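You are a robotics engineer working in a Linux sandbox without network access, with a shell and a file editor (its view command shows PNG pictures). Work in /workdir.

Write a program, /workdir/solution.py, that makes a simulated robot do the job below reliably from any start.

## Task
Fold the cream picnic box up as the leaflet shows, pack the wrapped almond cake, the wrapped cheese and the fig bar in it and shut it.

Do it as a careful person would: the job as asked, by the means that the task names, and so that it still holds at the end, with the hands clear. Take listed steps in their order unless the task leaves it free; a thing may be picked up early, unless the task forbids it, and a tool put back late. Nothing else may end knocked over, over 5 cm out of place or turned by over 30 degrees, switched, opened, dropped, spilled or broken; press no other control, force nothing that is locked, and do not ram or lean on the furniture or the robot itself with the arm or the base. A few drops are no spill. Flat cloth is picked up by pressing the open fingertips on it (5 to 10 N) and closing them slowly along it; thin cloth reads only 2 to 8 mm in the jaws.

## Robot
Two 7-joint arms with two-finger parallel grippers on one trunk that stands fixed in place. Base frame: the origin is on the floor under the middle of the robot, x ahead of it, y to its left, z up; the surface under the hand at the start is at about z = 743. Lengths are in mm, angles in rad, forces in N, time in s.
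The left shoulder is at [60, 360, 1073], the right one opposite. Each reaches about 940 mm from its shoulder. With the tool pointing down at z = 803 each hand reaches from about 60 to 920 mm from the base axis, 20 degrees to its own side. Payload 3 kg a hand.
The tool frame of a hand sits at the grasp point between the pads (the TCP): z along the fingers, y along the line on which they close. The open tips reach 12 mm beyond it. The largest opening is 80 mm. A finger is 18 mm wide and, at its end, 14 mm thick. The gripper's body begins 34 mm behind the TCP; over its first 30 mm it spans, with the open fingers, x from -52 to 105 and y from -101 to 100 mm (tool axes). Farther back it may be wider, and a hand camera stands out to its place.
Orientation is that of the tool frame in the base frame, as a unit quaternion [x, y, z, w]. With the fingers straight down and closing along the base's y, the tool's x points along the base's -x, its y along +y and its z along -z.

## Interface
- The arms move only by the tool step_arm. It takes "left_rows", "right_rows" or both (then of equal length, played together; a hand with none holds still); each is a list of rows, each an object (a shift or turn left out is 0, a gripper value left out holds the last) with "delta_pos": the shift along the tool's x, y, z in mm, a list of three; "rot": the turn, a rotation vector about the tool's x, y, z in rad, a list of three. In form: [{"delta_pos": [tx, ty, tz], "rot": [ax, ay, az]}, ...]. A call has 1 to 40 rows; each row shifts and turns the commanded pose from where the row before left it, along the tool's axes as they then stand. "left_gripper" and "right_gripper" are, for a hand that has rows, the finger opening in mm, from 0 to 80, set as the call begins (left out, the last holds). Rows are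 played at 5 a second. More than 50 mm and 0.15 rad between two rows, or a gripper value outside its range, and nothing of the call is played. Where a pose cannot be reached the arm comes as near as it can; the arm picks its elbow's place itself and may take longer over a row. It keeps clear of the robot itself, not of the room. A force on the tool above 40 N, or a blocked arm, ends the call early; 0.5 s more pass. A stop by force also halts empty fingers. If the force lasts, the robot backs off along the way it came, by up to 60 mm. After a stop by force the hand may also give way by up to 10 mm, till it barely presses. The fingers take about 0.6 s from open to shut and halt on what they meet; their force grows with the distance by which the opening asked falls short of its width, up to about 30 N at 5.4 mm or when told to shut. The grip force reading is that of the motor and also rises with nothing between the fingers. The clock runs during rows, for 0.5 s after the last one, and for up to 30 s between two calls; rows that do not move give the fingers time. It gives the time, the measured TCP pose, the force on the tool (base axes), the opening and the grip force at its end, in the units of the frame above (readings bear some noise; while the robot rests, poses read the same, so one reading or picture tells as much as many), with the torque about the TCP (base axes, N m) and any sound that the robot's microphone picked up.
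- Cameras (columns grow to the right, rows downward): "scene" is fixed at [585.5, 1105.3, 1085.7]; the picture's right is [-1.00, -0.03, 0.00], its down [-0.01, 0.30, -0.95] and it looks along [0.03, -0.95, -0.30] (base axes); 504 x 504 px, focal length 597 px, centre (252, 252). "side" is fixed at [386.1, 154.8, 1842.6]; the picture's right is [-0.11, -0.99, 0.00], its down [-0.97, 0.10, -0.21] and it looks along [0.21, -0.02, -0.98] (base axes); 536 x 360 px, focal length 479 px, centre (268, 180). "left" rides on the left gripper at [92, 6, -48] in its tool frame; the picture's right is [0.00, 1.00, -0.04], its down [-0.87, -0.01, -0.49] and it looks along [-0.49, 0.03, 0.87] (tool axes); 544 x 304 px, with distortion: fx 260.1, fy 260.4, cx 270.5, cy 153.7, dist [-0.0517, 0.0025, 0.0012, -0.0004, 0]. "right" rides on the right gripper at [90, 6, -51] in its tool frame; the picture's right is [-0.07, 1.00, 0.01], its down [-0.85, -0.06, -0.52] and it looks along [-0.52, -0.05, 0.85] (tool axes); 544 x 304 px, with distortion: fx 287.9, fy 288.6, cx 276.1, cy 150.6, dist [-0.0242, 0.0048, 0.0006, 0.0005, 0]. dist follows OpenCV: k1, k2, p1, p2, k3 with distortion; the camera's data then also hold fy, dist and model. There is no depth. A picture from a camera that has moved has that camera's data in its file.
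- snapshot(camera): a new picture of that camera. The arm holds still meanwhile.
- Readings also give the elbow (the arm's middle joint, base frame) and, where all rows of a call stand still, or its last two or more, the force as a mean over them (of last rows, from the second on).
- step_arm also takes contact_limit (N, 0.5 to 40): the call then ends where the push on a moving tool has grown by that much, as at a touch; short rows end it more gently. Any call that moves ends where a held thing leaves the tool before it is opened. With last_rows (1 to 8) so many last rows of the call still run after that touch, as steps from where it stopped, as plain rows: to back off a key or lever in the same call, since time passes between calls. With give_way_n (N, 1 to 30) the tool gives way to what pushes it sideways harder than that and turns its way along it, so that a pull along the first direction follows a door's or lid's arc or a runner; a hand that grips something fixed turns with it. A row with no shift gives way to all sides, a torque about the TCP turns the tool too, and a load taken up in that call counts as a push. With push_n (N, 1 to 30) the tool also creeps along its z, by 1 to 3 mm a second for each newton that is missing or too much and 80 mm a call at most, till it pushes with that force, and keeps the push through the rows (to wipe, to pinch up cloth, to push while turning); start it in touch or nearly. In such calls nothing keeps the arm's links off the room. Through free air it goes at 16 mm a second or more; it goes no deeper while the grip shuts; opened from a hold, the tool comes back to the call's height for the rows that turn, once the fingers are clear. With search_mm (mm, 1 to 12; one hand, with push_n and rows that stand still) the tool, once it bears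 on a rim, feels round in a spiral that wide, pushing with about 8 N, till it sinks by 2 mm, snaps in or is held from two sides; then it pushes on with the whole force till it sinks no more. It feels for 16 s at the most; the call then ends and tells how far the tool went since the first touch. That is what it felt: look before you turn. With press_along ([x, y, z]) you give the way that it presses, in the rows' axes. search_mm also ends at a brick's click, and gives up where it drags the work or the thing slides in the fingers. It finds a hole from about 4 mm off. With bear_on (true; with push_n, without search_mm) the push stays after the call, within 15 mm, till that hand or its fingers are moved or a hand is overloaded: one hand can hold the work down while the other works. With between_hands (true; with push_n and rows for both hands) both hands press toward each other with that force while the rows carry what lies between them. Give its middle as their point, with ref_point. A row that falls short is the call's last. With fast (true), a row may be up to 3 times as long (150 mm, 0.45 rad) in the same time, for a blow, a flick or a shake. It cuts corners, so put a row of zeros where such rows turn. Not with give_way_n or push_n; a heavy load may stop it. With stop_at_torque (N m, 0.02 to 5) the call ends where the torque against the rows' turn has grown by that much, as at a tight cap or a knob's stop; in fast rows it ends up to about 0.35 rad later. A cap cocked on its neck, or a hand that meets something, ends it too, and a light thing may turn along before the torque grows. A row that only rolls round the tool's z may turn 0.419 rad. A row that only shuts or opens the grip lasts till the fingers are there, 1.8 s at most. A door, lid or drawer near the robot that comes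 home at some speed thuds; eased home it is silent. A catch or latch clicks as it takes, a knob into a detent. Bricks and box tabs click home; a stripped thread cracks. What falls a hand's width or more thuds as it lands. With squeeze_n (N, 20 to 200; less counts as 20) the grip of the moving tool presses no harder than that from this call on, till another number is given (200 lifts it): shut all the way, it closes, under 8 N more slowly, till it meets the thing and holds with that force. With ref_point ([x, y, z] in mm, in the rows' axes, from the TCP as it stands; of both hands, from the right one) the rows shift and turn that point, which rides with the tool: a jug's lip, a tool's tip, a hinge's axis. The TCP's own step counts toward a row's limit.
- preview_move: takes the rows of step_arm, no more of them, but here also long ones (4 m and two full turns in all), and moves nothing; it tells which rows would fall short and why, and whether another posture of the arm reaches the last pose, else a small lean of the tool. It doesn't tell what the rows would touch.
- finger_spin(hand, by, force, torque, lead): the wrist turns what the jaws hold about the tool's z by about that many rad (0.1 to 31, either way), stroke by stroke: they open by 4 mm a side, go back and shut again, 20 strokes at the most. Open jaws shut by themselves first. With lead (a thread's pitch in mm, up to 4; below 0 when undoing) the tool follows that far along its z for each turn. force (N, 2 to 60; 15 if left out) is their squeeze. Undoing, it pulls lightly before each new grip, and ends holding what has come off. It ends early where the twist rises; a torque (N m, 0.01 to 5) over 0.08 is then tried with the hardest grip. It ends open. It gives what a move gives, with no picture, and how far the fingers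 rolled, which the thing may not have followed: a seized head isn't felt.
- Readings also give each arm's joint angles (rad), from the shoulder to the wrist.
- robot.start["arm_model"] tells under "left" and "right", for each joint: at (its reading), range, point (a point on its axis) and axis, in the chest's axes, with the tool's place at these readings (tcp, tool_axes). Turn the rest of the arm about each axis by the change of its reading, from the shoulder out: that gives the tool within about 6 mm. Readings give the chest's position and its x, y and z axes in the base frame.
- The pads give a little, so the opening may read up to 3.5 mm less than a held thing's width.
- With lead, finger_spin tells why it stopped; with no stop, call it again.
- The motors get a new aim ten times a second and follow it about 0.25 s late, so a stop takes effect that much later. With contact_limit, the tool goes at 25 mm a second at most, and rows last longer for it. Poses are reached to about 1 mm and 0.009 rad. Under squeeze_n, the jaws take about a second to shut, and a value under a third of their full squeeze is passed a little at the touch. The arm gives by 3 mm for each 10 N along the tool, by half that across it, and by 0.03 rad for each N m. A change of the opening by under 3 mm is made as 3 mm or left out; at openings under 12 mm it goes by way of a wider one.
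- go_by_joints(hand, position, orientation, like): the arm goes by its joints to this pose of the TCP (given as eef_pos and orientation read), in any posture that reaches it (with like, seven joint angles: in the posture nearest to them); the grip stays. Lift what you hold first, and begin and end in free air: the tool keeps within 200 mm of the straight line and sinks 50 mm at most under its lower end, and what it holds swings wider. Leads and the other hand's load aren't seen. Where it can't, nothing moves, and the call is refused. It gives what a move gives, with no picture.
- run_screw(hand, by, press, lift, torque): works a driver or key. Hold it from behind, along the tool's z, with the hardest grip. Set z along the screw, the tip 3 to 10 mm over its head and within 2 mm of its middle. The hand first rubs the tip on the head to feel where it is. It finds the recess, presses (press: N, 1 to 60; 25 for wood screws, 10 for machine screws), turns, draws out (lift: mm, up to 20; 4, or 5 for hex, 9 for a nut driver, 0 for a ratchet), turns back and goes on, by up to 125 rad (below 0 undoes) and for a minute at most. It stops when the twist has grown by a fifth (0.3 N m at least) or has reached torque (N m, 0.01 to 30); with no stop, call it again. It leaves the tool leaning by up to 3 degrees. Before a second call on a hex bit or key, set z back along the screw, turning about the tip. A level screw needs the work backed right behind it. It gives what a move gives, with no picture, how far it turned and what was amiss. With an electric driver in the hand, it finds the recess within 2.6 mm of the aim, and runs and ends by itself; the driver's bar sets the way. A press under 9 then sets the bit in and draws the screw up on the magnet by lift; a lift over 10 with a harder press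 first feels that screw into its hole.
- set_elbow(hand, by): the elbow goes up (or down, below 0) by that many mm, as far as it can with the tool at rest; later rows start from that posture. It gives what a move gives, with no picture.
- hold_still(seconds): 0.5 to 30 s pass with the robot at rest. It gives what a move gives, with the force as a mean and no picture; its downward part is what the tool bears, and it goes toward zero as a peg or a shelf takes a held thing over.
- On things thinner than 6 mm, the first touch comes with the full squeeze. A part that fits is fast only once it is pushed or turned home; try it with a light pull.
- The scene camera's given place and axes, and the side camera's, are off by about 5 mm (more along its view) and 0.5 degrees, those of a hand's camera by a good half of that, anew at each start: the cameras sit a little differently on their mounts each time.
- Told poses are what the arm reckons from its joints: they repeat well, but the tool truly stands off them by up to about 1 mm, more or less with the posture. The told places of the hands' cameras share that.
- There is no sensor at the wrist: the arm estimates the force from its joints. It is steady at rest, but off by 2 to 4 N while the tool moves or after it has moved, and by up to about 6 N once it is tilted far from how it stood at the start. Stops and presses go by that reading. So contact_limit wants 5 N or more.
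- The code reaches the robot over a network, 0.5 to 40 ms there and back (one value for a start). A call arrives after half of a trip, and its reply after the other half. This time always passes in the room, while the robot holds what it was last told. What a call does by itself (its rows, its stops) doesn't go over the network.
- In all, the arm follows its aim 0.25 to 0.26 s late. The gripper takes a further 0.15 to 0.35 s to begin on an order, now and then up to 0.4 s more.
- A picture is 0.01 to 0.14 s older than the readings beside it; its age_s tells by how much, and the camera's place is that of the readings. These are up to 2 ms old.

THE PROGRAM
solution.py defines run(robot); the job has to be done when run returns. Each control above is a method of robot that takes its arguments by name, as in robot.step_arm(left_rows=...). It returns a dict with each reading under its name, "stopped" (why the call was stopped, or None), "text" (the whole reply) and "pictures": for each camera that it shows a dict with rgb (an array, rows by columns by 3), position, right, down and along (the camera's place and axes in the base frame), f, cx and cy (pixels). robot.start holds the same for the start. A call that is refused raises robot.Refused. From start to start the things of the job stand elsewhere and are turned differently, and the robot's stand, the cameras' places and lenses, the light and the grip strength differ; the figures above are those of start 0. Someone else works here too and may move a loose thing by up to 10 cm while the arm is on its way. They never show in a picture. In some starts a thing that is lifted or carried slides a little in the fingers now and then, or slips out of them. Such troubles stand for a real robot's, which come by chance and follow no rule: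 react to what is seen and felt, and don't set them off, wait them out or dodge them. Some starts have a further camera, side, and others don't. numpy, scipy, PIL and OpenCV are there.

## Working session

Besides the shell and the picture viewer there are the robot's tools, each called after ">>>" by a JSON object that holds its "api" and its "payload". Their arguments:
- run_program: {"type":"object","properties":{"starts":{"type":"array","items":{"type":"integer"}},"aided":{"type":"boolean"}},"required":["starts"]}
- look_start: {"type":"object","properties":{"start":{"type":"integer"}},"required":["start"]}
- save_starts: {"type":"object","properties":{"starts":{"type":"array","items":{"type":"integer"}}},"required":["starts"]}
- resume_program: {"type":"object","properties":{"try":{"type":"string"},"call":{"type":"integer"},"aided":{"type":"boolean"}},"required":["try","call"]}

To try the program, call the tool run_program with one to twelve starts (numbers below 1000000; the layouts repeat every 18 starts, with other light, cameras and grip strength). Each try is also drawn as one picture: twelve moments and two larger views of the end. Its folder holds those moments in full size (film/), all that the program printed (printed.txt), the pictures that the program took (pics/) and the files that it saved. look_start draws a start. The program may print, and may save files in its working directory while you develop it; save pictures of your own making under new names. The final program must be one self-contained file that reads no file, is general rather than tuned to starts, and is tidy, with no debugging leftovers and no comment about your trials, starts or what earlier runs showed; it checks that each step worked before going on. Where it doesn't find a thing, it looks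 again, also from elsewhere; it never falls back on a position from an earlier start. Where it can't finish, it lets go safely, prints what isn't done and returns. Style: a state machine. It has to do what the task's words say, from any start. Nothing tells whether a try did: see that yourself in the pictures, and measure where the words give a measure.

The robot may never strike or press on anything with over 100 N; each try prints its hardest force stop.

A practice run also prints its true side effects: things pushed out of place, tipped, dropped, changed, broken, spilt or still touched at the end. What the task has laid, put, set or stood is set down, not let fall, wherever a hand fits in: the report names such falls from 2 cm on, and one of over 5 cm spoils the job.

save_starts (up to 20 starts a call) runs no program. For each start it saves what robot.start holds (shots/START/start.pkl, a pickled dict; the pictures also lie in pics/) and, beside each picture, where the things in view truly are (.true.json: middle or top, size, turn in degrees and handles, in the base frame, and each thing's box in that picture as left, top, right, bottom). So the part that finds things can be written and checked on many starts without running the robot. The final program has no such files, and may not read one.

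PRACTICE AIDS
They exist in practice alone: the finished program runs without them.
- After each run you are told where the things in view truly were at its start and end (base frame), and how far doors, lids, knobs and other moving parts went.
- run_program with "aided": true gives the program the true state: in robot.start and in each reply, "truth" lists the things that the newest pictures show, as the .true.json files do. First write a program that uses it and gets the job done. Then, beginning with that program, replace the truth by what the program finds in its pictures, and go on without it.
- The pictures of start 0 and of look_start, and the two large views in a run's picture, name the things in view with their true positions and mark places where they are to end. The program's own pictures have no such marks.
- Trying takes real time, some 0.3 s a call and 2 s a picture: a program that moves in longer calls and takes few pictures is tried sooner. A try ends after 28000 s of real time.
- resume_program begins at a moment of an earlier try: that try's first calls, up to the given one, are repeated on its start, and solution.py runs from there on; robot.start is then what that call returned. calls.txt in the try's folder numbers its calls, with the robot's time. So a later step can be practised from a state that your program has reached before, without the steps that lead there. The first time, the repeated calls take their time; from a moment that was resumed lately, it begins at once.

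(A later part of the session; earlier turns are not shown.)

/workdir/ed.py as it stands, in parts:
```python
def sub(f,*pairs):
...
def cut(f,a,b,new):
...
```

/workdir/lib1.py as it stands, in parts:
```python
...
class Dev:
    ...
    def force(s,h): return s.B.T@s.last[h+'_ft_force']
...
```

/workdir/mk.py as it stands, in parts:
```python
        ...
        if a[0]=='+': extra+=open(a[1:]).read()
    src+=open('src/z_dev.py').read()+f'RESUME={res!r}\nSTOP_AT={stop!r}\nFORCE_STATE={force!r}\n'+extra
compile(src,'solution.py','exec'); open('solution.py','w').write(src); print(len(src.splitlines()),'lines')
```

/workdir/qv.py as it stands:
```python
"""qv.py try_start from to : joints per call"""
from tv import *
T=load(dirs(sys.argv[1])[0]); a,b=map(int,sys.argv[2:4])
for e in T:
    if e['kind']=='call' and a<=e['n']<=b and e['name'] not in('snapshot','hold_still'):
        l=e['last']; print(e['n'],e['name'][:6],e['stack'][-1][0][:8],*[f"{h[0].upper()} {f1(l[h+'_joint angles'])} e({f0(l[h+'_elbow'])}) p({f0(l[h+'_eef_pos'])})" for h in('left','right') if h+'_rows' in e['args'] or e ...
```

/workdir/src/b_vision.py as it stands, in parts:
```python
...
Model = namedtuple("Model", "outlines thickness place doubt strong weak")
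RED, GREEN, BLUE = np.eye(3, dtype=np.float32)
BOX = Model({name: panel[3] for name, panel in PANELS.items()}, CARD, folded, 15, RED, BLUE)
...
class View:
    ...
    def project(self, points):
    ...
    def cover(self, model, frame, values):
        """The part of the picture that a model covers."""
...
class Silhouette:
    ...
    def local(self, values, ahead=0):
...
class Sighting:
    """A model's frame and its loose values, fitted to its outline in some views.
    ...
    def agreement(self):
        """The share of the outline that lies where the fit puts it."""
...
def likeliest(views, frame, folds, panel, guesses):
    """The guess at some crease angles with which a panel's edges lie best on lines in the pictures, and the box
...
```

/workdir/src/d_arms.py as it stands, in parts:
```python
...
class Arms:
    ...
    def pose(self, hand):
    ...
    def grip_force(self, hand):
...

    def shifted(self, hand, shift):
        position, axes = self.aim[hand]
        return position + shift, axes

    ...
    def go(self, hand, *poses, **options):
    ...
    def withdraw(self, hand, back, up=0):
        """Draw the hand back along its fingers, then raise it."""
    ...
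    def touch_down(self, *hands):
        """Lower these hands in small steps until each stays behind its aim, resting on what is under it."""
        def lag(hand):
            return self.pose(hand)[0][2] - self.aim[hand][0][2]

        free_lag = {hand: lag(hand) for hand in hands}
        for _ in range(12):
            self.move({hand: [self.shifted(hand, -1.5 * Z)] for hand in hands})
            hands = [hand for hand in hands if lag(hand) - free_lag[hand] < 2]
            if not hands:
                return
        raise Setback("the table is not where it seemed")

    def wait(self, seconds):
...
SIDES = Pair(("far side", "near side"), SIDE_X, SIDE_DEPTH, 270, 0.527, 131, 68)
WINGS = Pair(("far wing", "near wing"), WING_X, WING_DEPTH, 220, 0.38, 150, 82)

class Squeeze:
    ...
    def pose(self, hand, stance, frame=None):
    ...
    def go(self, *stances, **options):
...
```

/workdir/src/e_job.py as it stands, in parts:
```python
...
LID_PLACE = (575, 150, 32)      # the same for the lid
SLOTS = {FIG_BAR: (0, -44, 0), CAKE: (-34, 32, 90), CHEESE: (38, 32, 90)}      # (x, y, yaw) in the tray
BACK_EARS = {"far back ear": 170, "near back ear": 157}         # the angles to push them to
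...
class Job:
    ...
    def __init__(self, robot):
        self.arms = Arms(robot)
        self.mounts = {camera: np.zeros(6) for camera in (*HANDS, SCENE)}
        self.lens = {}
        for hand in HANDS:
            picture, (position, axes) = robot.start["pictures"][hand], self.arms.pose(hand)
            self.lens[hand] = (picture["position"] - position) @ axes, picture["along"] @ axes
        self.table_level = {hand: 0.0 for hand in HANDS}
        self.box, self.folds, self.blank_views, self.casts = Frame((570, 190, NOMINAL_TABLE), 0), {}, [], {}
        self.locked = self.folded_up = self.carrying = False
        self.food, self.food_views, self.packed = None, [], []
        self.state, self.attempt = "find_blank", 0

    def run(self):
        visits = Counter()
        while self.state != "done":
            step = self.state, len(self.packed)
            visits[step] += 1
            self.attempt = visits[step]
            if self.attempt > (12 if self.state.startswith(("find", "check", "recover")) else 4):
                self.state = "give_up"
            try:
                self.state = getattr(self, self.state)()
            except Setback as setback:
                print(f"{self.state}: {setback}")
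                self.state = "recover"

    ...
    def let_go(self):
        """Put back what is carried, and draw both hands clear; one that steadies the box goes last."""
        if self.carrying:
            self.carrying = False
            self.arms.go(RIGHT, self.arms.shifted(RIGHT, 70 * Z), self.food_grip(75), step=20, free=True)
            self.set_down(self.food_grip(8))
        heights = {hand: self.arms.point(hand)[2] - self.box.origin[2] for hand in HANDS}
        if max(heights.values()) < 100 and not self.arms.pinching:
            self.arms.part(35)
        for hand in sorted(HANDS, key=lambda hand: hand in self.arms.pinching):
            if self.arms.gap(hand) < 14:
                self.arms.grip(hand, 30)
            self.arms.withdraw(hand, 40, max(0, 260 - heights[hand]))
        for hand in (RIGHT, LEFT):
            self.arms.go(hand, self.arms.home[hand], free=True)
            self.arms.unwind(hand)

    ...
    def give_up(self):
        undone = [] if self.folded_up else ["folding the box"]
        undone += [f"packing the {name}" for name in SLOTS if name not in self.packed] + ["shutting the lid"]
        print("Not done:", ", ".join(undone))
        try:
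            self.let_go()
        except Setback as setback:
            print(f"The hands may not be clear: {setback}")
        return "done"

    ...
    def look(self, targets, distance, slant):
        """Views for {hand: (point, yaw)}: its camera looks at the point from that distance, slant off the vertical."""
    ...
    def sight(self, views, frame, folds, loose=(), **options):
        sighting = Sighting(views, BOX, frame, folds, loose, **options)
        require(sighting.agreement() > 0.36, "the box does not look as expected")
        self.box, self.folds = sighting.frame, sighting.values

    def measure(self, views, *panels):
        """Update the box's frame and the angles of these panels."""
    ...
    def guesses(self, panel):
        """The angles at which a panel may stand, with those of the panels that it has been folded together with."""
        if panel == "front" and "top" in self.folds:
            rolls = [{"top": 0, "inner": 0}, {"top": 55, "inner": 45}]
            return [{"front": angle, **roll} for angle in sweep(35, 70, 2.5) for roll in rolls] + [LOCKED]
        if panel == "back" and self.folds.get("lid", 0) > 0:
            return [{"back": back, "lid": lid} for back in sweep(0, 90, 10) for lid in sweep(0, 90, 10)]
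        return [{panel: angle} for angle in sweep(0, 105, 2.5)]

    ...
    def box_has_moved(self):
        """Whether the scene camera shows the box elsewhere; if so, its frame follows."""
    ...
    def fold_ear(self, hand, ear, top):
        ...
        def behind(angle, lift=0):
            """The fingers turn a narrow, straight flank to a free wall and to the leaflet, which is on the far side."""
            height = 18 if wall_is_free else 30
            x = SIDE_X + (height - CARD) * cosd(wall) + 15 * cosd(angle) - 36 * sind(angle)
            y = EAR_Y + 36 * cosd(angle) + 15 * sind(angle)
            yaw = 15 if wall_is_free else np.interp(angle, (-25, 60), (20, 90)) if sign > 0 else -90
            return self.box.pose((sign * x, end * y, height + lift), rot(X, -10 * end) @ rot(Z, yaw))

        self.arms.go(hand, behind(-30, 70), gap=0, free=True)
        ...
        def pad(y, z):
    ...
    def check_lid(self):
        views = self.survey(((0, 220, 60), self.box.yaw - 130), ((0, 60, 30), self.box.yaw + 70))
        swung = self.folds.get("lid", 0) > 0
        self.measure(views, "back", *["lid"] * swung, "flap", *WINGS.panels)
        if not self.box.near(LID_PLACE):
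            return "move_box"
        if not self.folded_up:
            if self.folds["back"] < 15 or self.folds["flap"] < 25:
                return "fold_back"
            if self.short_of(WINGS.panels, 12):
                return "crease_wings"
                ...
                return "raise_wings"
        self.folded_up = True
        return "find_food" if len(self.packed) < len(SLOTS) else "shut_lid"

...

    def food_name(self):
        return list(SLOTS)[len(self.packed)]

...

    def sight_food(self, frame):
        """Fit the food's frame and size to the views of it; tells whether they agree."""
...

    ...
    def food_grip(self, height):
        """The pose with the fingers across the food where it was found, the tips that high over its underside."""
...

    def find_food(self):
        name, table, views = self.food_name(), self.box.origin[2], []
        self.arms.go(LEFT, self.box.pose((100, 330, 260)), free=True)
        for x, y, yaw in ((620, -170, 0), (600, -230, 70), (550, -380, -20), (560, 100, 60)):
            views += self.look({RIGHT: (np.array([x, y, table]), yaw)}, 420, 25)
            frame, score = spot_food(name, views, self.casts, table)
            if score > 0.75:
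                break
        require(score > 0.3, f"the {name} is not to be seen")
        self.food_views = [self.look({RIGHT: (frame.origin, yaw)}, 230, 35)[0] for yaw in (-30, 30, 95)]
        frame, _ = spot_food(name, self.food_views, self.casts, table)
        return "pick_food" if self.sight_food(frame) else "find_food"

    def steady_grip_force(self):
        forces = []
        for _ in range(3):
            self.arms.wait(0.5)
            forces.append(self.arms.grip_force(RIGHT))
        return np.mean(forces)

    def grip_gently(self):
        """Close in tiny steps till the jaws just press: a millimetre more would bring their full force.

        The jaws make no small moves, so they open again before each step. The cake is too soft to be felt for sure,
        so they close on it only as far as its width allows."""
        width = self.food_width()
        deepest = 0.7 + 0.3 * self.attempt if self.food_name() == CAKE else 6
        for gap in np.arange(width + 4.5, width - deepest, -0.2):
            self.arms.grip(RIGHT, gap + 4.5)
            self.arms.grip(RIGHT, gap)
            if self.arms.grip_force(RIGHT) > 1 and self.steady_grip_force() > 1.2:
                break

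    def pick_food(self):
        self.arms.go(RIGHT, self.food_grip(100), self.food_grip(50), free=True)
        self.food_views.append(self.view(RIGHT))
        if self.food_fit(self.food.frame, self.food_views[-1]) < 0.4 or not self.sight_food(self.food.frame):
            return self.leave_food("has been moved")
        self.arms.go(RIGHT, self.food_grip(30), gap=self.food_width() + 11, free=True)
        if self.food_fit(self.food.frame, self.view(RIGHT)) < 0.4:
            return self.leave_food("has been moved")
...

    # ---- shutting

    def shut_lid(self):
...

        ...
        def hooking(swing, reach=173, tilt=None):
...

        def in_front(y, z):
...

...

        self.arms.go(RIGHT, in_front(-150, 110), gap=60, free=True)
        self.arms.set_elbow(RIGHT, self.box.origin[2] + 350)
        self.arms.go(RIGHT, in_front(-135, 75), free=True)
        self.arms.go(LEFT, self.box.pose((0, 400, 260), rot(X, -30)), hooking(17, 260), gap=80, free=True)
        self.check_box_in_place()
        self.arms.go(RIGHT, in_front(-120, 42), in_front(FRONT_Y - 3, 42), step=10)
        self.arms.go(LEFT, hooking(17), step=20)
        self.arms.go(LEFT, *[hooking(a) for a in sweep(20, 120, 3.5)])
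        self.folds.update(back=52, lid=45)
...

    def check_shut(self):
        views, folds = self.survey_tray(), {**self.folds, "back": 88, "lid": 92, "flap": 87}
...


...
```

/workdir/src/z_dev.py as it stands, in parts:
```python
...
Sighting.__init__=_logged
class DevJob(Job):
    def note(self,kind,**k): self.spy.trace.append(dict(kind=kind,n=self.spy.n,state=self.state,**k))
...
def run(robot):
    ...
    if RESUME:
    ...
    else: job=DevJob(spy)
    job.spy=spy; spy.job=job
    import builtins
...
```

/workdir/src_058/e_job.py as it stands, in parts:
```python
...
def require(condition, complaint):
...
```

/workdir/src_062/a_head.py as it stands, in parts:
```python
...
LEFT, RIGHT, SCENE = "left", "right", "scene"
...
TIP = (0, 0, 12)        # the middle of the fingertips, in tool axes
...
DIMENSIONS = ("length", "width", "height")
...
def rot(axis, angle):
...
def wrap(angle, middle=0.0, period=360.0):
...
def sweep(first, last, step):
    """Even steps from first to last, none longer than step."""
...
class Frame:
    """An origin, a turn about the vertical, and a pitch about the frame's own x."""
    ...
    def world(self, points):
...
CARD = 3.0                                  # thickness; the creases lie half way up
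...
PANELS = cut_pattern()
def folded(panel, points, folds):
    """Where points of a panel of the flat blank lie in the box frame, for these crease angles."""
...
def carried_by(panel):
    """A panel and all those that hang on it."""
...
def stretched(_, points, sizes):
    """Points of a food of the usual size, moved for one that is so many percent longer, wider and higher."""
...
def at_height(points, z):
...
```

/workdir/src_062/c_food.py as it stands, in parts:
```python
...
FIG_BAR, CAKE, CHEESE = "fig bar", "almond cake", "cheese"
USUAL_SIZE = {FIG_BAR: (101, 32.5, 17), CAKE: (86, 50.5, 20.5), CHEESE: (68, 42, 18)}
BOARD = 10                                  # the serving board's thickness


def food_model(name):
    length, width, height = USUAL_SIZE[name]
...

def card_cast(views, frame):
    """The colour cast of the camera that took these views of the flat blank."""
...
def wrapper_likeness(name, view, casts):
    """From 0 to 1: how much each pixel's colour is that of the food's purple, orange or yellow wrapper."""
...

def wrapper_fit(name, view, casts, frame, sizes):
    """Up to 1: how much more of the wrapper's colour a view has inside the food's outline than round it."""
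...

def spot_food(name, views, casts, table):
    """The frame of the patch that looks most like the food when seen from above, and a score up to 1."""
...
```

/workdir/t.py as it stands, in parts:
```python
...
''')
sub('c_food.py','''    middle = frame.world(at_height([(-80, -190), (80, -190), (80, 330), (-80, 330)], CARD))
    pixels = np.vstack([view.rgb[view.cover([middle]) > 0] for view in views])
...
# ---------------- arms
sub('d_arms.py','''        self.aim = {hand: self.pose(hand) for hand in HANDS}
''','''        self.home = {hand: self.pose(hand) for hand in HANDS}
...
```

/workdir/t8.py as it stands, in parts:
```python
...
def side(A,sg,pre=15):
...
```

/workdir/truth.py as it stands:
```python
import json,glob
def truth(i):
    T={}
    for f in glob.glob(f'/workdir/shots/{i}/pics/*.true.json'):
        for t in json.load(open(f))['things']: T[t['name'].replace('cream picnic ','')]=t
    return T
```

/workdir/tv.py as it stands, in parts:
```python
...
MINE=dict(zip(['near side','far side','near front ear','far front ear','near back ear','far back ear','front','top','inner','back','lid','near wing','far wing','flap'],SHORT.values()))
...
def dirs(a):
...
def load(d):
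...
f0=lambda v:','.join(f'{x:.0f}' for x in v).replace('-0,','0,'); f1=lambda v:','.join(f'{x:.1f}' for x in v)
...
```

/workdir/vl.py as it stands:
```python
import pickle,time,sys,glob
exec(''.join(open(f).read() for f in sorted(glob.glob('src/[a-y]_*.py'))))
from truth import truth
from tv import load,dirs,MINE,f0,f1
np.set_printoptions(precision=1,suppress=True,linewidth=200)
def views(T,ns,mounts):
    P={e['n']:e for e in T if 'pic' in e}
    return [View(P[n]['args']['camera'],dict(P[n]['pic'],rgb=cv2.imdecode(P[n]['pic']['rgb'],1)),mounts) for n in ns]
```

```bash
cd /workdir && cat > hv.py <<'E'
from tv import *
for d in dirs(sys.argv[1]):
    T=load(d); o=[d[9:]]
    for e in T:
        if e['kind']=='call' and e['stack'][0][0]=='shut_lid' and 'left_rows' in e['args']:
            W=e['W']; B=Rot.from_euler('z',e['box'][1],degrees=True).as_matrix(); s=(W['box'][:3]-e['box'][0])@B
            o.append(f"|{W['B']:.0f}+{W['Lid']:.0f} w{W['LW']:.0f},{W['RW']:.0f} d{f0(s[:2])} F{f0((np.array(e['last']['left_ft_force'])@B)[1:])}")
    print(*o)
E
python3 hv.py 63; python3 pv.py 63_180 532; ls runs/063_start180/film
```

```text
start180 |17+-2 w89,89 d0,1 F1,0 |17+-5 w89,89 d-1,-11 F17,5 |17+64 w89,88 d1,-2 F6,11 |17+62 w87,86 d2,-22 F0,4 |23+27 w87,86 d0,2 F1,1 |23+27 w87,86 d0,2 F1,3 |23+52 w87,86 d0,2 F0,0 |23+64 w87,87 d0,2 F1,2 |84+67 w87,87 d0,2 F0,2 |90+68 w87,88 d-1,0 F2,2 |87+82 w87,88 d-1,0 F4,2 |87+89 w87,88 d-1,-1 F1,3 |88+93 w88,88 d-1,-1 F1,0
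start188
start190 |25+-2 w87,90 d-2,-0 F-1,3 |25+-2 w87,90 d-2,-1 F2,4 |25+29 w87,90 d-2,-1 F-1,1 |25+60 w87,90 d-2,-1 F0,4 |90+60 w87,90 d-2,-1 F-1,2 |90+68 w87,90 d-2,-3 F1,2 |87+83 w87,90 d-2,-1 F4,3 |87+90 w87,89 d-3,-2 F0,6 |88+93 w88,89 d-2,-2 F-1,4
start194 |23+-2 w86,89 d0,-0 F1,-2 |23+-2 w86,89 d0,-1 F2,3 |23+29 w86,89 d1,-1 F0,2 |23+60 w87,89 d1,-1 F0,1 |90+61 w87,89 d0,-1 F-1,1 |90+70 w87,89 d0,-2 F0,1 |87+85 w88,89 d0,-1 F1,3 |88+92 w88,89 d0,-1 F0,4 |88+93 w88,89 d0,-1 F-1,-2
start195 |24+-2 w87,89 d0,0 F-2,3 |24+-2 w87,89 d0,-1 F1,2 |24+30 w87,89 d0,-1 F0,1 |24+60 w87,89 d-1,-2 F0,3 |90+61 w87,89 d0,-2 F-3,2 |90+70 w87,89 d-1,-5 F-1,2 |87+85 w87,89 d-2,-0 F1,2 |88+92 w87,89 d-3,-1 F0,3 |88+93 w88,89 d-3,-1 F0,-0
start199 |25+-2 w90,88 d0,1 F-1,-2 |25+-2 w90,88 d0,-1 F0,-2 |25+29 w90,88 d1,-0 F2,-1 |25+60 w90,88 d0,-1 F-1,-1 |90+60 w90,88 d0,-0 F0,-1 |90+69 w90,88 d-1,-6 F2,-1 |87+84 w90,88 d-3,0 F2,0 |88+92 w90,88 d-3,0 F0,2 |88+93 w89,88 d-3,0 F1,-3
start210 |25+-2 w87,89 d1,0 F2,-1 |25+-2 w87,89 d1,-0 F2,-0 |25+29 w87,89 d1,-0 F1,-2 |25+60 w87,89 d1,-1 F1,-0 |90+59 w87,89 d1,-0 F0,0 |91+68 w87,89 d0,-5 F2,-0 |87+84 w88,89 d-1,-0 F4,2 |88+90 w88,89 d-1,-1 F0,2 |88+93 w88,89 d-1,-1 F1,-2
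start211 |25+-2 w93,90 d1,1 F0,0 |25+-2 w93,90 d1,-1 F1,-0 |25+29 w93,90 d0,-0 F1,1 |25+60 w93,90 d1,-1 F1,0 |90+61 w93,90 d1,-1 F-1,2 |90+72 w93,90 d0,-1 F1,2 |87+85 w93,90 d0,1 F3,3 |88+92 w93,90 d0,1 F-1,3 |88+93 w93,90 d0,1 F-1,-1
63_180 
00_0s.png
01_56s.png
02_97s.png
03_178s.png
04_308s.png
05_419s.png
06_468s.png
07_586s.png
08_770s.png
09_883s.png
10_900s.png
11_956s.png
```

```bash
cd /workdir && for s in 188 190 194 195 199; do python3 tv.py 63_$s crease_wings | sed -n 6,9p; done; python3 tv.py 63_180 227 232; python3 qv.py 63_180 205 207;  python3 qv.py 63_180 228 230; python3 - <<'E'
from tv import *
T=load(dirs('63_180')[0]); print([e for e in T if e['kind']=='call' and e['n']==207][0]['last']['text'][:900])
E
```

```text
212 crease:1203 L(145,255,5.5)F(13,0,-1) R(-147,256,3.3)F(-14,-3,-1) B=24 Lid=-5 LW=2 RW=2 box=570,152,762,32/15
213 crease:1210 L(144,255,1.7)F(24,1,-0) R(-146,256,1.2)F(-28,-5,4) Lid=-2 LW=13 RW=13 box=569,154,768,32/21
214 crease:1211 L(143,255,1.7)F(26,3,1) R(-146,256,1.4)F(-31,-6,5) Lid=1 LW=17 RW=17 box=567,155,773,32/24
215 crease:1212 L(119,255,24.9)F(5,-1,1) R(-121,254,25.4)F(-9,-2,-2) Lid=0 LW=66 RW=65 box=569,154,773,32/24
189 crease:1203 L(146,256,6.4)F(13,3,-0) R(-146,256,5.7)F(-13,-2,-0) RB=93 B=24 Lid=-5 LW=2 RW=3 box=572,152,770,32/16
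190 crease:1210 L(145,256,2.0)F(22,4,1) R(-146,257,1.5)F(-27,-3,3) Lid=-2 LW=12 RW=14 box=570,154,774,32/21
191 crease:1211 L(143,255,1.8)F(23,3,2) R(-145,257,1.6)F(-27,-2,2) Lid=1 LW=17 RW=19 box=569,155,780,32/24
192 crease:1212 L(119,255,25.2)F(3,2,-1) R(-121,254,26.6)F(-5,-1,-1) B=25 Lid=-1 LW=65 RW=68 box=572,154,779,32/24
206 crease:1203 L(145,255,6.5)F(13,-2,-0) R(-147,256,4.6)F(-14,0,0) Lid=-5 LW=2 RW=2 box=571,153,767,32/15
207 crease:1210 L(145,255,2.2)F(24,-1,2) R(-147,257,1.4)F(-29,-4,5) B=24 Lid=-2 LW=7 RW=9 box=570,155,774,32/20
208 crease:1211 L(144,256,2.1)F(28,-1,2) R(-146,257,1.7)F(-31,-3,2) Lid=2 LW=13 RW=15 box=568,157,781,32/25
209 crease:1212 L(120,254,25.7)F(7,0,1) R(-122,255,26.9)F(-8,0,2) B=25 Lid=0 LW=63 RW=66 box=570,156,781,32/25
207 crease:1203 L(146,255,6.5)F(12,-2,-1) R(-146,256,4.7)F(-11,2,0) B=24 Lid=-6 LW=2 RW=2 box=572,154,766,32/14
208 crease:1210 L(145,256,1.5)F(24,0,2) R(-146,257,1.5)F(-25,0,5) Lid=0 LW=11 RW=11 box=570,157,777,32/22
209 crease:1211 L(144,256,1.5)F(28,1,1) R(-146,257,1.6)F(-28,-1,5) Lid=2 LW=14 RW=14 box=569,158,780,32/24
210 crease:1212 L(120,255,24.8)F(6,-1,-1) R(-120,255,27.1)F(-4,3,0) Lid=0 LW=69 RW=63 box=569,156,781,32/24
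207 crease:1203 L(145,255,5.5)F(12,1,-1) R(-147,257,4.5)F(-12,-1,1) LB=91 B=24 Lid=-5 LW=1 RW=1 box=570,153,776,32/15
208 crease:1210 L(144,255,1.7)F(24,3,0) R(-146,257,1.5)F(-26,-2,5) Lid=-2 LW=8 RW=9 box=569,156,784,32/20
209 crease:1211 L(143,256,1.8)F(26,2,2) R(-146,258,1.7)F(-30,-3,6) Lid=2 LW=13 RW=14 box=568,158,791,32/24
210 crease:1212 L(119,255,25.4)F(7,2,-0) R(-121,256,26.7)F(-8,0,3) Lid=0 LW=65 RW=64 box=569,157,791,32/25
227 crease:1202 L(134,257,18.6)F(6,-4,-1) R(-135,258,17.2)F(-7,-1,-1) box=570,154,761,32/10
228 crease:1203 L(146,255,5.7)F(12,-1,-1) R(-147,256,4.4)F(-12,-1,1) B=18 Lid=-5 LW=1 RW=2 box=569,155,758,32/8
229 crease:1210 L(144,255,2.2)F(25,1,-0) R(-146,257,1.4)F(-24,-4,4) Lid=0 LW=11 RW=13 box=568,156,770,32/16
230 crease:1211 L(144,255,2.7)F(29,1,1) R(-145,257,1.6)F(-28,-4,4) Lid=2 LW=14 RW=16 box=567,157,773,32/18
231 crease:1212 L(119,254,25.9)F(6,-2,1) R(-121,255,26.0)F(-8,0,-1) Lid=-1 LW=62 RW=68 box=571,157,773,32/17
232 crease:1214 R(-121,255,26.1)F(-7,0,-2) LW=63
205 step_a crease_w L -0.0,0.5,-0.1,2.4,-0.2,0.1,0.6 e(284,378,1310) p(562,444,762) R 1.2,1.0,-0.0,1.4,0.1,0.9,0.5 e(176,-78,1189) p(316,292,760)
206 step_a crease_w L -0.0,0.5,-0.1,2.4,-0.0,0.0,0.4 e(288,372,1306) p(560,444,758) R 1.2,1.0,-0.0,1.4,0.1,0.9,0.5 e(175,-74,1180) p(316,293,756)
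207 step_a crease_w L -0.0,0.5,-0.1,2.4,-0.0,0.0,0.4 e(288,373,1306) p(562,446,759) R 1.2,1.0,-0.0,1.4,0.1,0.9,0.5 e(175,-74,1181) p(315,293,756)
228 step_a crease_w L -0.3,0.5,0.1,2.4,-0.7,0.2,0.9 e(277,423,1308) p(560,444,761) R 1.4,1.0,-0.3,1.4,0.5,0.9,0.4 e(135,-62,1183) p(314,293,760)
229 step_a crease_w L -0.3,0.5,0.1,2.4,-0.7,0.1,1.0 e(279,430,1305) p(558,444,758) R 1.4,1.0,-0.3,1.3,0.4,1.0,0.4 e(136,-58,1172) p(314,294,757)
230 step_a crease_w L -0.4,0.5,0.1,2.4,-0.8,0.1,1.0 e(277,435,1305) p(558,444,758) R 1.4,1.0,-0.3,1.3,0.4,1.0,0.4 e(137,-58,1171) p(315,295,757)
t: 409.9
left_eef_pos: [561.5, 445.5, 758.6]
left_orientation: [-0.265, 0.96, 0.023, 0.086]
left_ft_force: [3.5, 1.1, 0.7]
left_moment: [-0.02, -0.1, -0.26]
left_finger_gap: 59.8
left_gripper_force: 0.0
left_joint angles: [-0.009, 0.522, -0.14, 2.417, -0.026, 0.042, 0.44]
left_elbow: [287.9, 372.9, 1305.9]
right_eef_pos: [315.3, 292.8, 756.5]
right_orientation: [-0.283, 0.956, -0.024, -0.077]
right_ft_force: [-2.3, -2.6, 0.1]
right_moment: [-0.01, 0.19, 0.11]
right_finger_gap: 59.9
right_gripper_force: 0.1
right_joint angles: [1.192, 0.977, -0.017, 1.363, 0.131, 0.939, 0.522]
right_elbow: [175.1, -74.1, 1180.9]
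left joints allow a turn about the tool's z of: [0.349, -2.443]
right joints allow a turn about the tool's z of: [1.745, -4.538]
chest position: [0.0, -0.0, 1073.1]
chest axes: [[1.0, 0.0, 0.0], [0.0, 1.0, 0.0], [0.0, 0.0, 1.0]]
stops so far: 2, the hardest at 42 N
stopped in row 
```

```bash
cd /workdir && cat pv.py; python3 pv.py 63_180 195 197 198
```

```text
"""pv.py try_start n n ... : mosaic of snapshots -> v/a.png"""
import sys,cv2,numpy as np
from tv import *
ims=[]; A=sys.argv[1:]; sc=1
for a in A:
    if a[0]=='x': sc=float(a[1:])
    elif '_' in a: T={e['n']:e for e in load(dirs(a)[0]) if 'pic' in e}; print(a,[(n,e['args']['camera'][0]) for n,e in T.items()] if len(A)==1 else '')
    else:
        im=cv2.imdecode(T[int(a)]['pic']['rgb'],1)
        if im.shape[0]>304: im=np.pad(im[150:454],((0,0),(20,20),(0,0)))
        ims.append(cv2.resize(im,None,fx=sc,fy=sc,interpolation=cv2.INTER_AREA))
if ims:
    k=2 if sc>.7 else 3; ims+=[0*ims[0]]*(-len(ims)%k); cv2.imwrite('v/a.png',np.vstack([np.hstack(ims[i:i+k]) for i in range(0,len(ims),k)])[...,::-1])
63_180 
```

View /workdir/v/a.png

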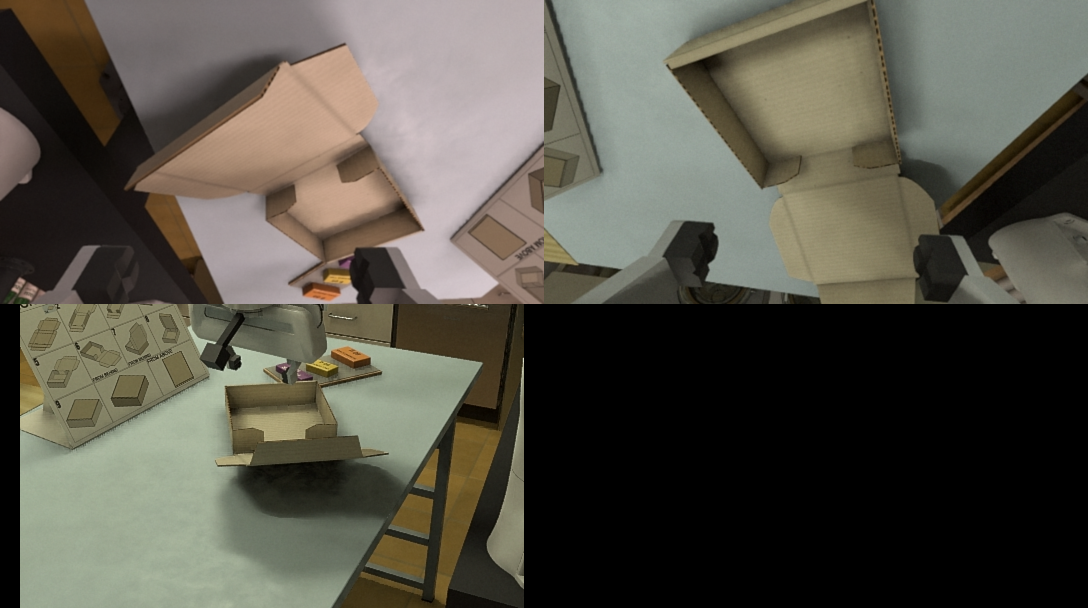

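```bash
cd /workdir && cat > m2.py <<'E'
from vl import *
import builtins
T=load(dirs(sys.argv[1])[0]); e=[e for e in T if e['kind']=='measure' and e['n']==int(sys.argv[2])][0]
V=views(T,e['views'],e['mounts']); folds=dict(e['folds0']); panels=e['panels']
import vl
def mx(*a,key=None):
    if key is None: return builtins.max(*a)
    s=[key(g) for g in a[0]]; print(np.round(np.array(s)-min(s)).astype(int)); return a[0][int(np.argmax(s))]
vl.max=mx
frame=Sighting(V,BOX,Frame(*e['box0']),folds,ignored=[n for p in panels for n in carried_by(p)],reaches=(28,14,7,4)).frame
print(np.r_[frame.origin,frame.yaw]-e['W']['box'])
for p in panels:
    g=likeliest(V,frame,folds,p,[{p:a} for a in sweep(0,105,2.5)]); folds.update(g); print(g,e['W'][MINE[p]])
ims=[]
for v in V:
    im=v.rgb.astype(np.uint8).copy()
    for n,P in PANELS.items():
        px=v.project(frame.world(folded(n,at_height(P[3],1.5),folds)))
        if np.isfinite(px).all(): cv2.polylines(im,[np.round(px*8).astype(np.int32)],True,(255,0,0),1,cv2.LINE_AA,3)
    ims.append(im if im.shape[0]==304 else np.pad(im[150:454],((0,0),(20,20),(0,0))))
cv2.imwrite('v/a.png',np.vstack([np.hstack(ims[:2]),np.hstack([ims[2],0*ims[2]])])[...,::-1])
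E
python3 m2.py 63_180 198
```

```text
[ 0.4 -1.1  1.1 -0. ]
[ 40  66  88  96  97 111 139 149 186 189 258 291 225 149 160 118  89  72 115 101  72  68  68  79  50  51  43  29  28  19   8   1   0   5  14  27  37  47  53  52  45  38  33]
{'back': np.float64(27.5)} 0.0
[11 10  8  5  1  0  1  2  3  3  4  5  7 13 22 25 21 19 25 31 38 35 28 19 16 14 12 10  9  8  8  9  8  8  7  7  6  6  5  5  4  4  3]
{'flap': np.float64(50.0)} 54.3
[22 18 16 15 13 12 11 11 10  9  9  8  8  8  8  9  9  9 10 10 10 11 11 13 14 17 20 24 24 20 14 10  6  3  1  0  1  1  1  1  0  0  1]
{'far wing': np.float64(70.0)} 0.1
[42 40 35 27 20 15 14 12 11 10  9  8  7  6  6  5  4  4  4  3  3  2  1  1  0  0  0  0  1  1  1  1  2  3  4  6  8  9  8  6  3  2  1]
{'near wing': np.float64(0.0)} 1.3
```

View /workdir/v/a.png

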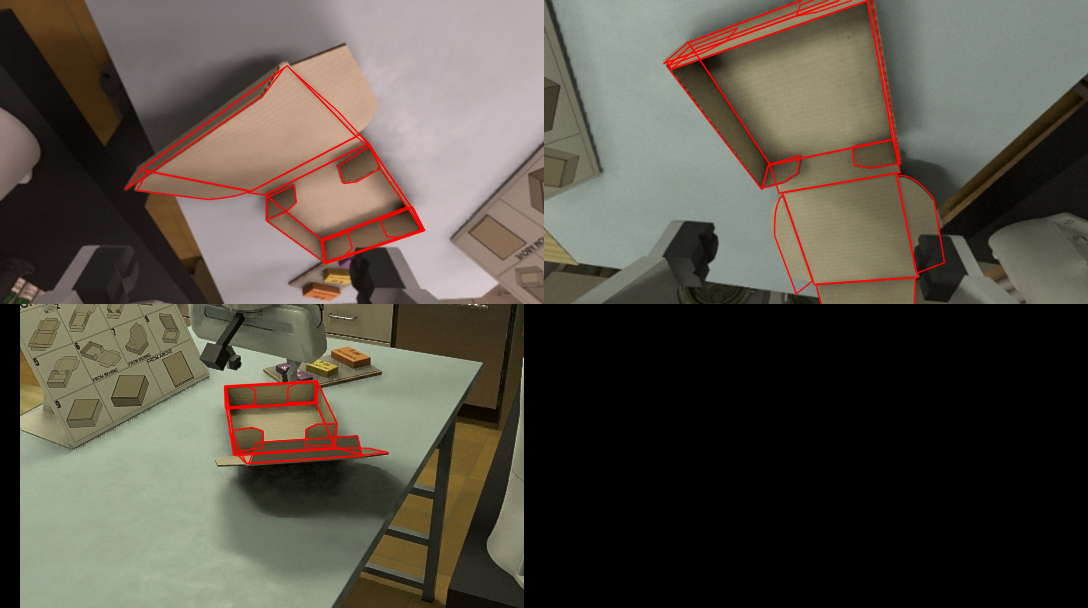

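```bash
cd /workdir && cat truth.py | head -20; cat > t2.py <<'E'
from vl import *
import json
seen={}
for d in sorted(glob.glob('shots/*'),key=lambda s:int(s.split('/')[1])):
    s=int(d.split('/')[1]); F={}
    for f in glob.glob(d+'/pics/*.true.json'):
        j=json.load(open(f)); j=j if isinstance(j,list) else j.get('things',j)
        for x in j:
            for k,v in {'wrapped almond cake':'cake','wrapped cheese':'che','fig bar':'fig'}.items():
                if x['name']==k: F[v]=x
    if len(F)<3: print(s,'missing',list(F)); continue
    o=[s,s%18]
    for a in F:
        A=F[a]; fr=Frame(A['centre'],A['yaw']); w=A['size'][1]
        pts=fr.world([(x,sg*(w/2+y),0) for x in(-9,0,9) for y in (5,14,22.5) for sg in(1,-1)])
        for b in F:
            if b!=a:
                B=F[b]; q=np.max(abs(Frame(B['centre'],B['yaw']).local(pts)[:,:2])-np.array(B['size'][:2])/2,1).min()
                if q<12: o.append(f'{a}<{b} {q:.0f}')
    print(*o)
E
python3 t2.py
```

```text
import json,glob
def truth(i):
    T={}
    for f in glob.glob(f'/workdir/shots/{i}/pics/*.true.json'):
        for t in json.load(open(f))['things']: T[t['name'].replace('cream picnic ','')]=t
    return T
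0 0 che<fig 10 fig<che 6
1 1 che<cake 8
2 2 che<cake 0
3 3 cake<che 10 fig<che 1
4 4 che<cake 5
5 5 che<fig 3 fig<che 0
6 6 che<cake 4
7 7 fig<che 4
8 8 cake<che -1 fig<che -4
9 9 che<cake -4
10 10 cake<che 6 fig<che -2
11 11 che<cake 1
12 12 cake<che 3
13 13 cake<che 2 che<cake 0
14 14 cake<che 10 che<fig 7 fig<che 6
15 15 che<cake -0
16 16 che<cake -6 che<fig -2 fig<che -2
17 17 cake<che -3 che<cake 1 che<fig 9
18 0 che<fig 10 fig<che 6
21 3 cake<che 10 fig<che 1
26 8 cake<che -1 fig<che -4
34 16 che<cake -6 che<fig -2 fig<che -2
35 17 cake<che -3 che<cake 1 che<fig 9
39 3 cake<che 10 fig<che 1
44 8 cake<che -1 fig<che -4
1001 11 che<cake 1
1002 12 cake<che 3
5003 17 cake<che -3 che<cake 1 che<fig 9
```

```bash
cd /workdir && python3 - <<'E'
from ed import *
sub('d_arms.py','220, 0.38, 150, 82)','220, 0.38, 153, 82)')
sub('e_job.py',
'''SLOTS = {FIG_BAR: (0, -44, 0), CAKE: (-34, 32, 90), CHEESE: (38, 32, 90)}  ''','''SLOTS = {CAKE: (-34, 32, 90), CHEESE: (38, 32, 90), FIG_BAR: (22, -47, 0)} ''',
'''        self.food, self.food_views, self.packed = None, [], []
''','''        self.food, self.to_pack, self.room = None, list(SLOTS), {}
''',
'''step = self.state, len(self.packed)''','''step = self.state, len(self.to_pack)''',
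'''for name in SLOTS if name not in self.packed]''','''for name in self.to_pack]''',
'''self.food_grip(75), step=20, free=True)
            self.set_down(self.food_grip(8))''','''self.food.grip(75), step=20, free=True)
            self.set_down(self.food.frame)''',
'''        self.folded_up = True
        return "find_food" if len(self.packed) < len(SLOTS) else "shut_lid"''','''        self.folded_up = True
        return "find_food" if self.to_pack else "shut_lid"''',
'''for angle in sweep(0, 105, 2.5)]''','''for angle in sweep(-7.5, 105, 2.5)]''',
'''        self.measure(views, "back", *["lid"] * swung, "flap", *WINGS.panels)
''','''        self.measure(views, "back", *["lid"] * swung)
        self.measure(views, "flap", *WINGS.panels)
''',
'''            """The fingers turn a narrow, straight flank to a free wall and to the leaflet, which is on the far side."""
            height = 18 if wall_is_free else 30
''','''            """The fingers lean with a free wall, lest they push it upright and drive the ear into the floor. They turn
            a narrow flank to such a wall, and to the leaflet on the far side."""
            height, lean = (20, np.interp(angle, (90, 130), (14, 0))) if wall_is_free else (30, 0)
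''',
'''            return self.box.pose((sign * x, end * y, height + lift), rot(X, -10 * end) @ rot(Z, yaw))
''','''            turn = rot(Y, sign * lean) @ rot(X, -10 * end) @ rot(Z, yaw)
            return self.box.pose((sign * x, end * y, height + lift), turn)
''',
'''hooking(17, 260), gap=80''','''hooking(below, 260), gap=80''',
'''hooking(17), step=20)
        self.arms.go(LEFT, *[hooking(a) for a in sweep(20, 120, 3.5)])''','''hooking(below), step=20)
        self.arms.go(LEFT, *[hooking(a) for a in sweep(below + 3, 120, 3.5)])''',
'''        self.arms.go(RIGHT, in_front(-150, 110), gap=60''','''        below = np.clip(self.folds["back"] - 8, 12, 17)
        self.arms.go(RIGHT, in_front(-150, 110), gap=60''')
cut('e_job.py','    def food_name(self):','    # ---- shutting','''    def find_food(self):
        """Find the next food; one that lies too close to another for the fingers waits for a later turn."""
        def next_food():
            return max(self.to_pack, key=lambda name: min(self.room.get(name, 3), 3))

        name, table, views = next_food(), self.box.origin[2], []
        self.arms.go(LEFT, self.box.pose((100, 330, 260)), free=True)
        for x, y, yaw in ((620, -170, 0), (600, -230, 70), (550, -380, -20), (560, 100, 60)):
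            views += self.look({RIGHT: (np.array([x, y, table]), yaw)}, 420, 25)
            frame, score = spot_food(name, views, self.casts, table)
            if score > 0.75:
                break
        require(score > 0.3, f"the {name} is not to be seen")
        views = [self.look({RIGHT: (frame.origin, yaw)}, 230, 35)[0] for yaw in (-30, 30, 95)]
        foods = {other: Food(other, views, self.casts, table) for other in SLOTS}
        self.food = foods.pop(name)
        if not self.food.found:
            return "find_food"
        self.room[name] = self.food.choose_grip([food for food in foods.values() if food.found])
        return "pick_food" if next_food() == name else "find_food"

    def steady_grip_force(self):
        forces = []
        for _ in range(3):
            self.arms.wait(0.5)
            forces.append(self.arms.grip_force(RIGHT))
        return np.mean(forces)

    def grip_gently(self):
        """Close in tiny steps till the jaws just press: a millimetre more would bring their full force.

        The jaws make no small moves, so they open again before each step. The cake is too soft to be felt for sure,
        so they close on it only as far as its width allows."""
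        deepest = 0.7 + 0.3 * self.attempt if self.food.name == CAKE else 6
        for gap in self.food.width - np.arange(-4.5, deepest, 0.2):
            self.arms.grip(RIGHT, gap + 4.5)
            self.arms.grip(RIGHT, gap)
            if self.arms.grip_force(RIGHT) > 1 and self.steady_grip_force() > 1.2:
                break

    def pick_food(self):
        food = self.food
        self.arms.go(RIGHT, food.grip(100), food.grip(50), free=True)
        view = self.view(RIGHT)
        if food.likeness(view, food.frame) < 0.4:
            return self.leave_food("has been moved")
        food.refit(view)
        self.arms.go(RIGHT, food.grip(30), gap=food.width + 11, free=True)
        if food.likeness(self.view(RIGHT), food.frame) < 0.4:
            return self.leave_food("has been moved")
        self.arms.go(RIGHT, food.grip(13), step=3)
        if self.arms.lag(RIGHT) > 2.5:
            self.room[food.name] = -np.inf
            return self.leave_food("has no room for the fingers")
        self.arms.go(RIGHT, food.grip(GRIP_HEIGHT), step=3)
        self.grip_gently()
        self.arms.go(RIGHT, food.grip(24), step=4)
        self.arms.wait(1)
        view = self.view(RIGHT)
        if food.likeness(view, food.held(self.arms.pose(RIGHT))) < max(0.25, food.likeness(view, food.frame)):
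            return self.leave_food("has not come up")
        self.carrying = True
        return "place_food"

    def leave_food(self, reason):
        print(f"The {self.food.name} {reason}.")
        self.carrying = False
        self.arms.grip(RIGHT, max(self.arms.gap(RIGHT), self.food.width + 9))
        self.arms.withdraw(RIGHT, 100)
        return "find_food"

    def set_down(self, frame):
        self.arms.go(RIGHT, self.food.grip(28, frame), step=15, free=True)
        self.arms.go(RIGHT, self.food.grip(GRIP_HEIGHT + 1, frame), step=4)
        self.arms.grip(RIGHT, self.food.width + 9)
        self.carrying = False
        self.arms.withdraw(RIGHT, 85)

    def place_food(self):
        food, (x, y, yaw) = self.food, SLOTS[self.food.name]
        slot = Frame(self.box.world((x, y, CARD)), self.box.yaw + yaw)
        above = food.grip(80, slot)
        self.arms.go(RIGHT, self.arms.shifted(RIGHT, Z * (above[0] - self.arms.aim[RIGHT][0])), above, step=20, turn=6)
        if self.box_has_moved():
            return "place_food"
        if food.likeness(self.view(RIGHT), food.held(self.arms.pose(RIGHT))) < 0.25:
            return self.leave_food("has slipped")
        self.set_down(slot)
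        if food.likeness(self.view(RIGHT), slot) < 0.25:
            return self.leave_food("is not in its place")
        self.to_pack.remove(food.name)
        self.room.clear()
        return "find_food" if self.to_pack else "check_lid"

''')
sub('d_arms.py','''        def lag(hand):
            return self.pose(hand)[0][2] - self.aim[hand][0][2]

        free_lag = {hand: lag(hand) for''','''        free_lag = {hand: self.lag(hand) for''','if lag(hand) - free_lag','if self.lag(hand) - free_lag',
'''    def shifted(self''','''    def lag(self, hand):
        """How far the hand has stayed above its aim."""
        return self.pose(hand)[0][2] - self.aim[hand][0][2]

    def shifted(self''')
cut('c_food.py','def food_model','def card_cast','')
cut('c_food.py','def wrapper_fit','def spot_food','')
sub('c_food.py','''# the serving board's thickness
''','''# the serving board's thickness
GRIP_HEIGHT = 7                             # of the fingertips over a food's underside
''')
s=open('src/c_food.py').read().rstrip('\n')+'''


class Food:
    """A wrapped food: its frame (on its underside) and size as some views show them, and where to grip it."""
    COLOURS = {FIG_BAR: ((RED + BLUE) / 2, GREEN), CAKE: (RED, GREEN), CHEESE: (GREEN, BLUE)}

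    def __init__(self, name, views, casts, table):
        length, width, height = USUAL_SIZE[name]
        outline = np.array([(-1, -1), (1, -1), (1, 1), (-1, 1)]) * (length / 2, width / 2)
        self.model = Model({name: outline}, height, stretched, 5, *self.COLOURS[name])
        self.name, self.casts, self.views, self.offset = name, casts, [], 0
        self.frame, score = spot_food(name, views, casts, table)
        self.found = score > 0.2 and self.refit(*views) > 0.4

    def refit(self, *views):
        """Take further views into account; gives their agreement."""
        self.views += views
        sighting = Sighting(self.views, self.model, self.frame, {}, DIMENSIONS, height_doubt=8, reaches=(16, 10, 6, 4))
        self.frame, self.stretch = Frame(sighting.frame.origin, wrap(sighting.frame.yaw, 35, 180)), sighting.values
        self.length, self.width, _ = stretched(self.name, USUAL_SIZE[self.name], self.stretch)
        return sighting.agreement()

    def likeness(self, view, frame):
        """Up to 1: how much more of the wrapper's colour a view has inside the outline in this frame than round it."""
        inside = view.cover(self.model, frame, self.stretch)
        ring = cv2.dilate(inside, np.ones((41, 41))) - cv2.dilate(inside, np.ones((9, 9)))
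        weights = inside / (inside.sum() + 1) - ring / (ring.sum() + 1)
        return np.sum(wrapper_likeness(self.name, view, self.casts) * weights)

    def distance(self, points):
        return np.max(abs(self.frame.local(points)[:, :2]) - (self.length / 2, self.width / 2), 1).min()

    def choose_grip(self, neighbours):
        """Shift the grip along the food if its neighbours are in the way; gives the room left round the fingertips."""
        def room(offset):
            tips = [(offset + x, side * (self.width / 2 + y), 0) for x in (-9, 0, 9) for y in (6, 19) for side in (1, -1)]
            return min([5] + [other.distance(self.frame.world(tips)) for other in neighbours])

        self.offset = max((0, 5, -5, 10, -10), key=room)
        return room(self.offset)

    def grip(self, height, frame=None):
        """The pose with the fingers across the food, the tips that high over its underside."""
        return (frame or self.frame).pose((self.offset, 0, height))

    def held(self, pose):
        """The food's frame in a hand at this pose."""
        position, axes = pose
        origin = position + axes @ (self.offset, 0, TIP[2] + GRIP_HEIGHT)
        return Frame(origin, np.degrees(np.arctan2(axes[1, 0], axes[0, 0])))

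'''
open('src/c_food.py','w').write(s)
sub('c_food.py','''        self.frame, score = spot_food(name, views, casts, table)
''','''        frame, score = spot_food(name, views, casts, table)
        self.frame = Frame(frame.origin, wrap(frame.yaw, 35, 180))
''','''Frame(sighting.frame.origin, wrap(sighting.frame.yaw, 35, 180)), sighting.values''','''sighting.frame, sighting.values''')
cut('z_dev.py','    def sight_food','    def check_shut','')
sub('z_dev.py','class DevJob(Job):','''JOB=[]; _refit=Food.refit; _like=Food.likeness; _choose=Food.choose_grip
def refit(s,*v):
    f0=s.frame; a=_refit(s,*v); JOB[0].note('food',name=s.name,views=[v.n for v in s.views],frame0=(f0.origin,f0.yaw),frame=(s.frame.origin,s.frame.yaw),size=stretched(s.name,USUAL_SIZE[s.name],s.stretch),agree=a,mounts=dict(JOB[0].mounts),casts=s.casts); return a
def like(s,*a): w=_like(s,*a); JOB[0].note('text',text=f"w{100*w:.0f}"); return w
def choose(s,n): r=_choose(s,n); JOB[0].note('text',text=f"room{r:.0f}@{s.offset}"); return r
Food.refit=refit; Food.likeness=like; Food.choose_grip=choose
class DevJob(Job):''','job.spy=spy; spy.job=job','job.spy=spy; spy.job=job; JOB[:]=[job]')
E
python3 mk.py
```

```text
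1531 lines
```

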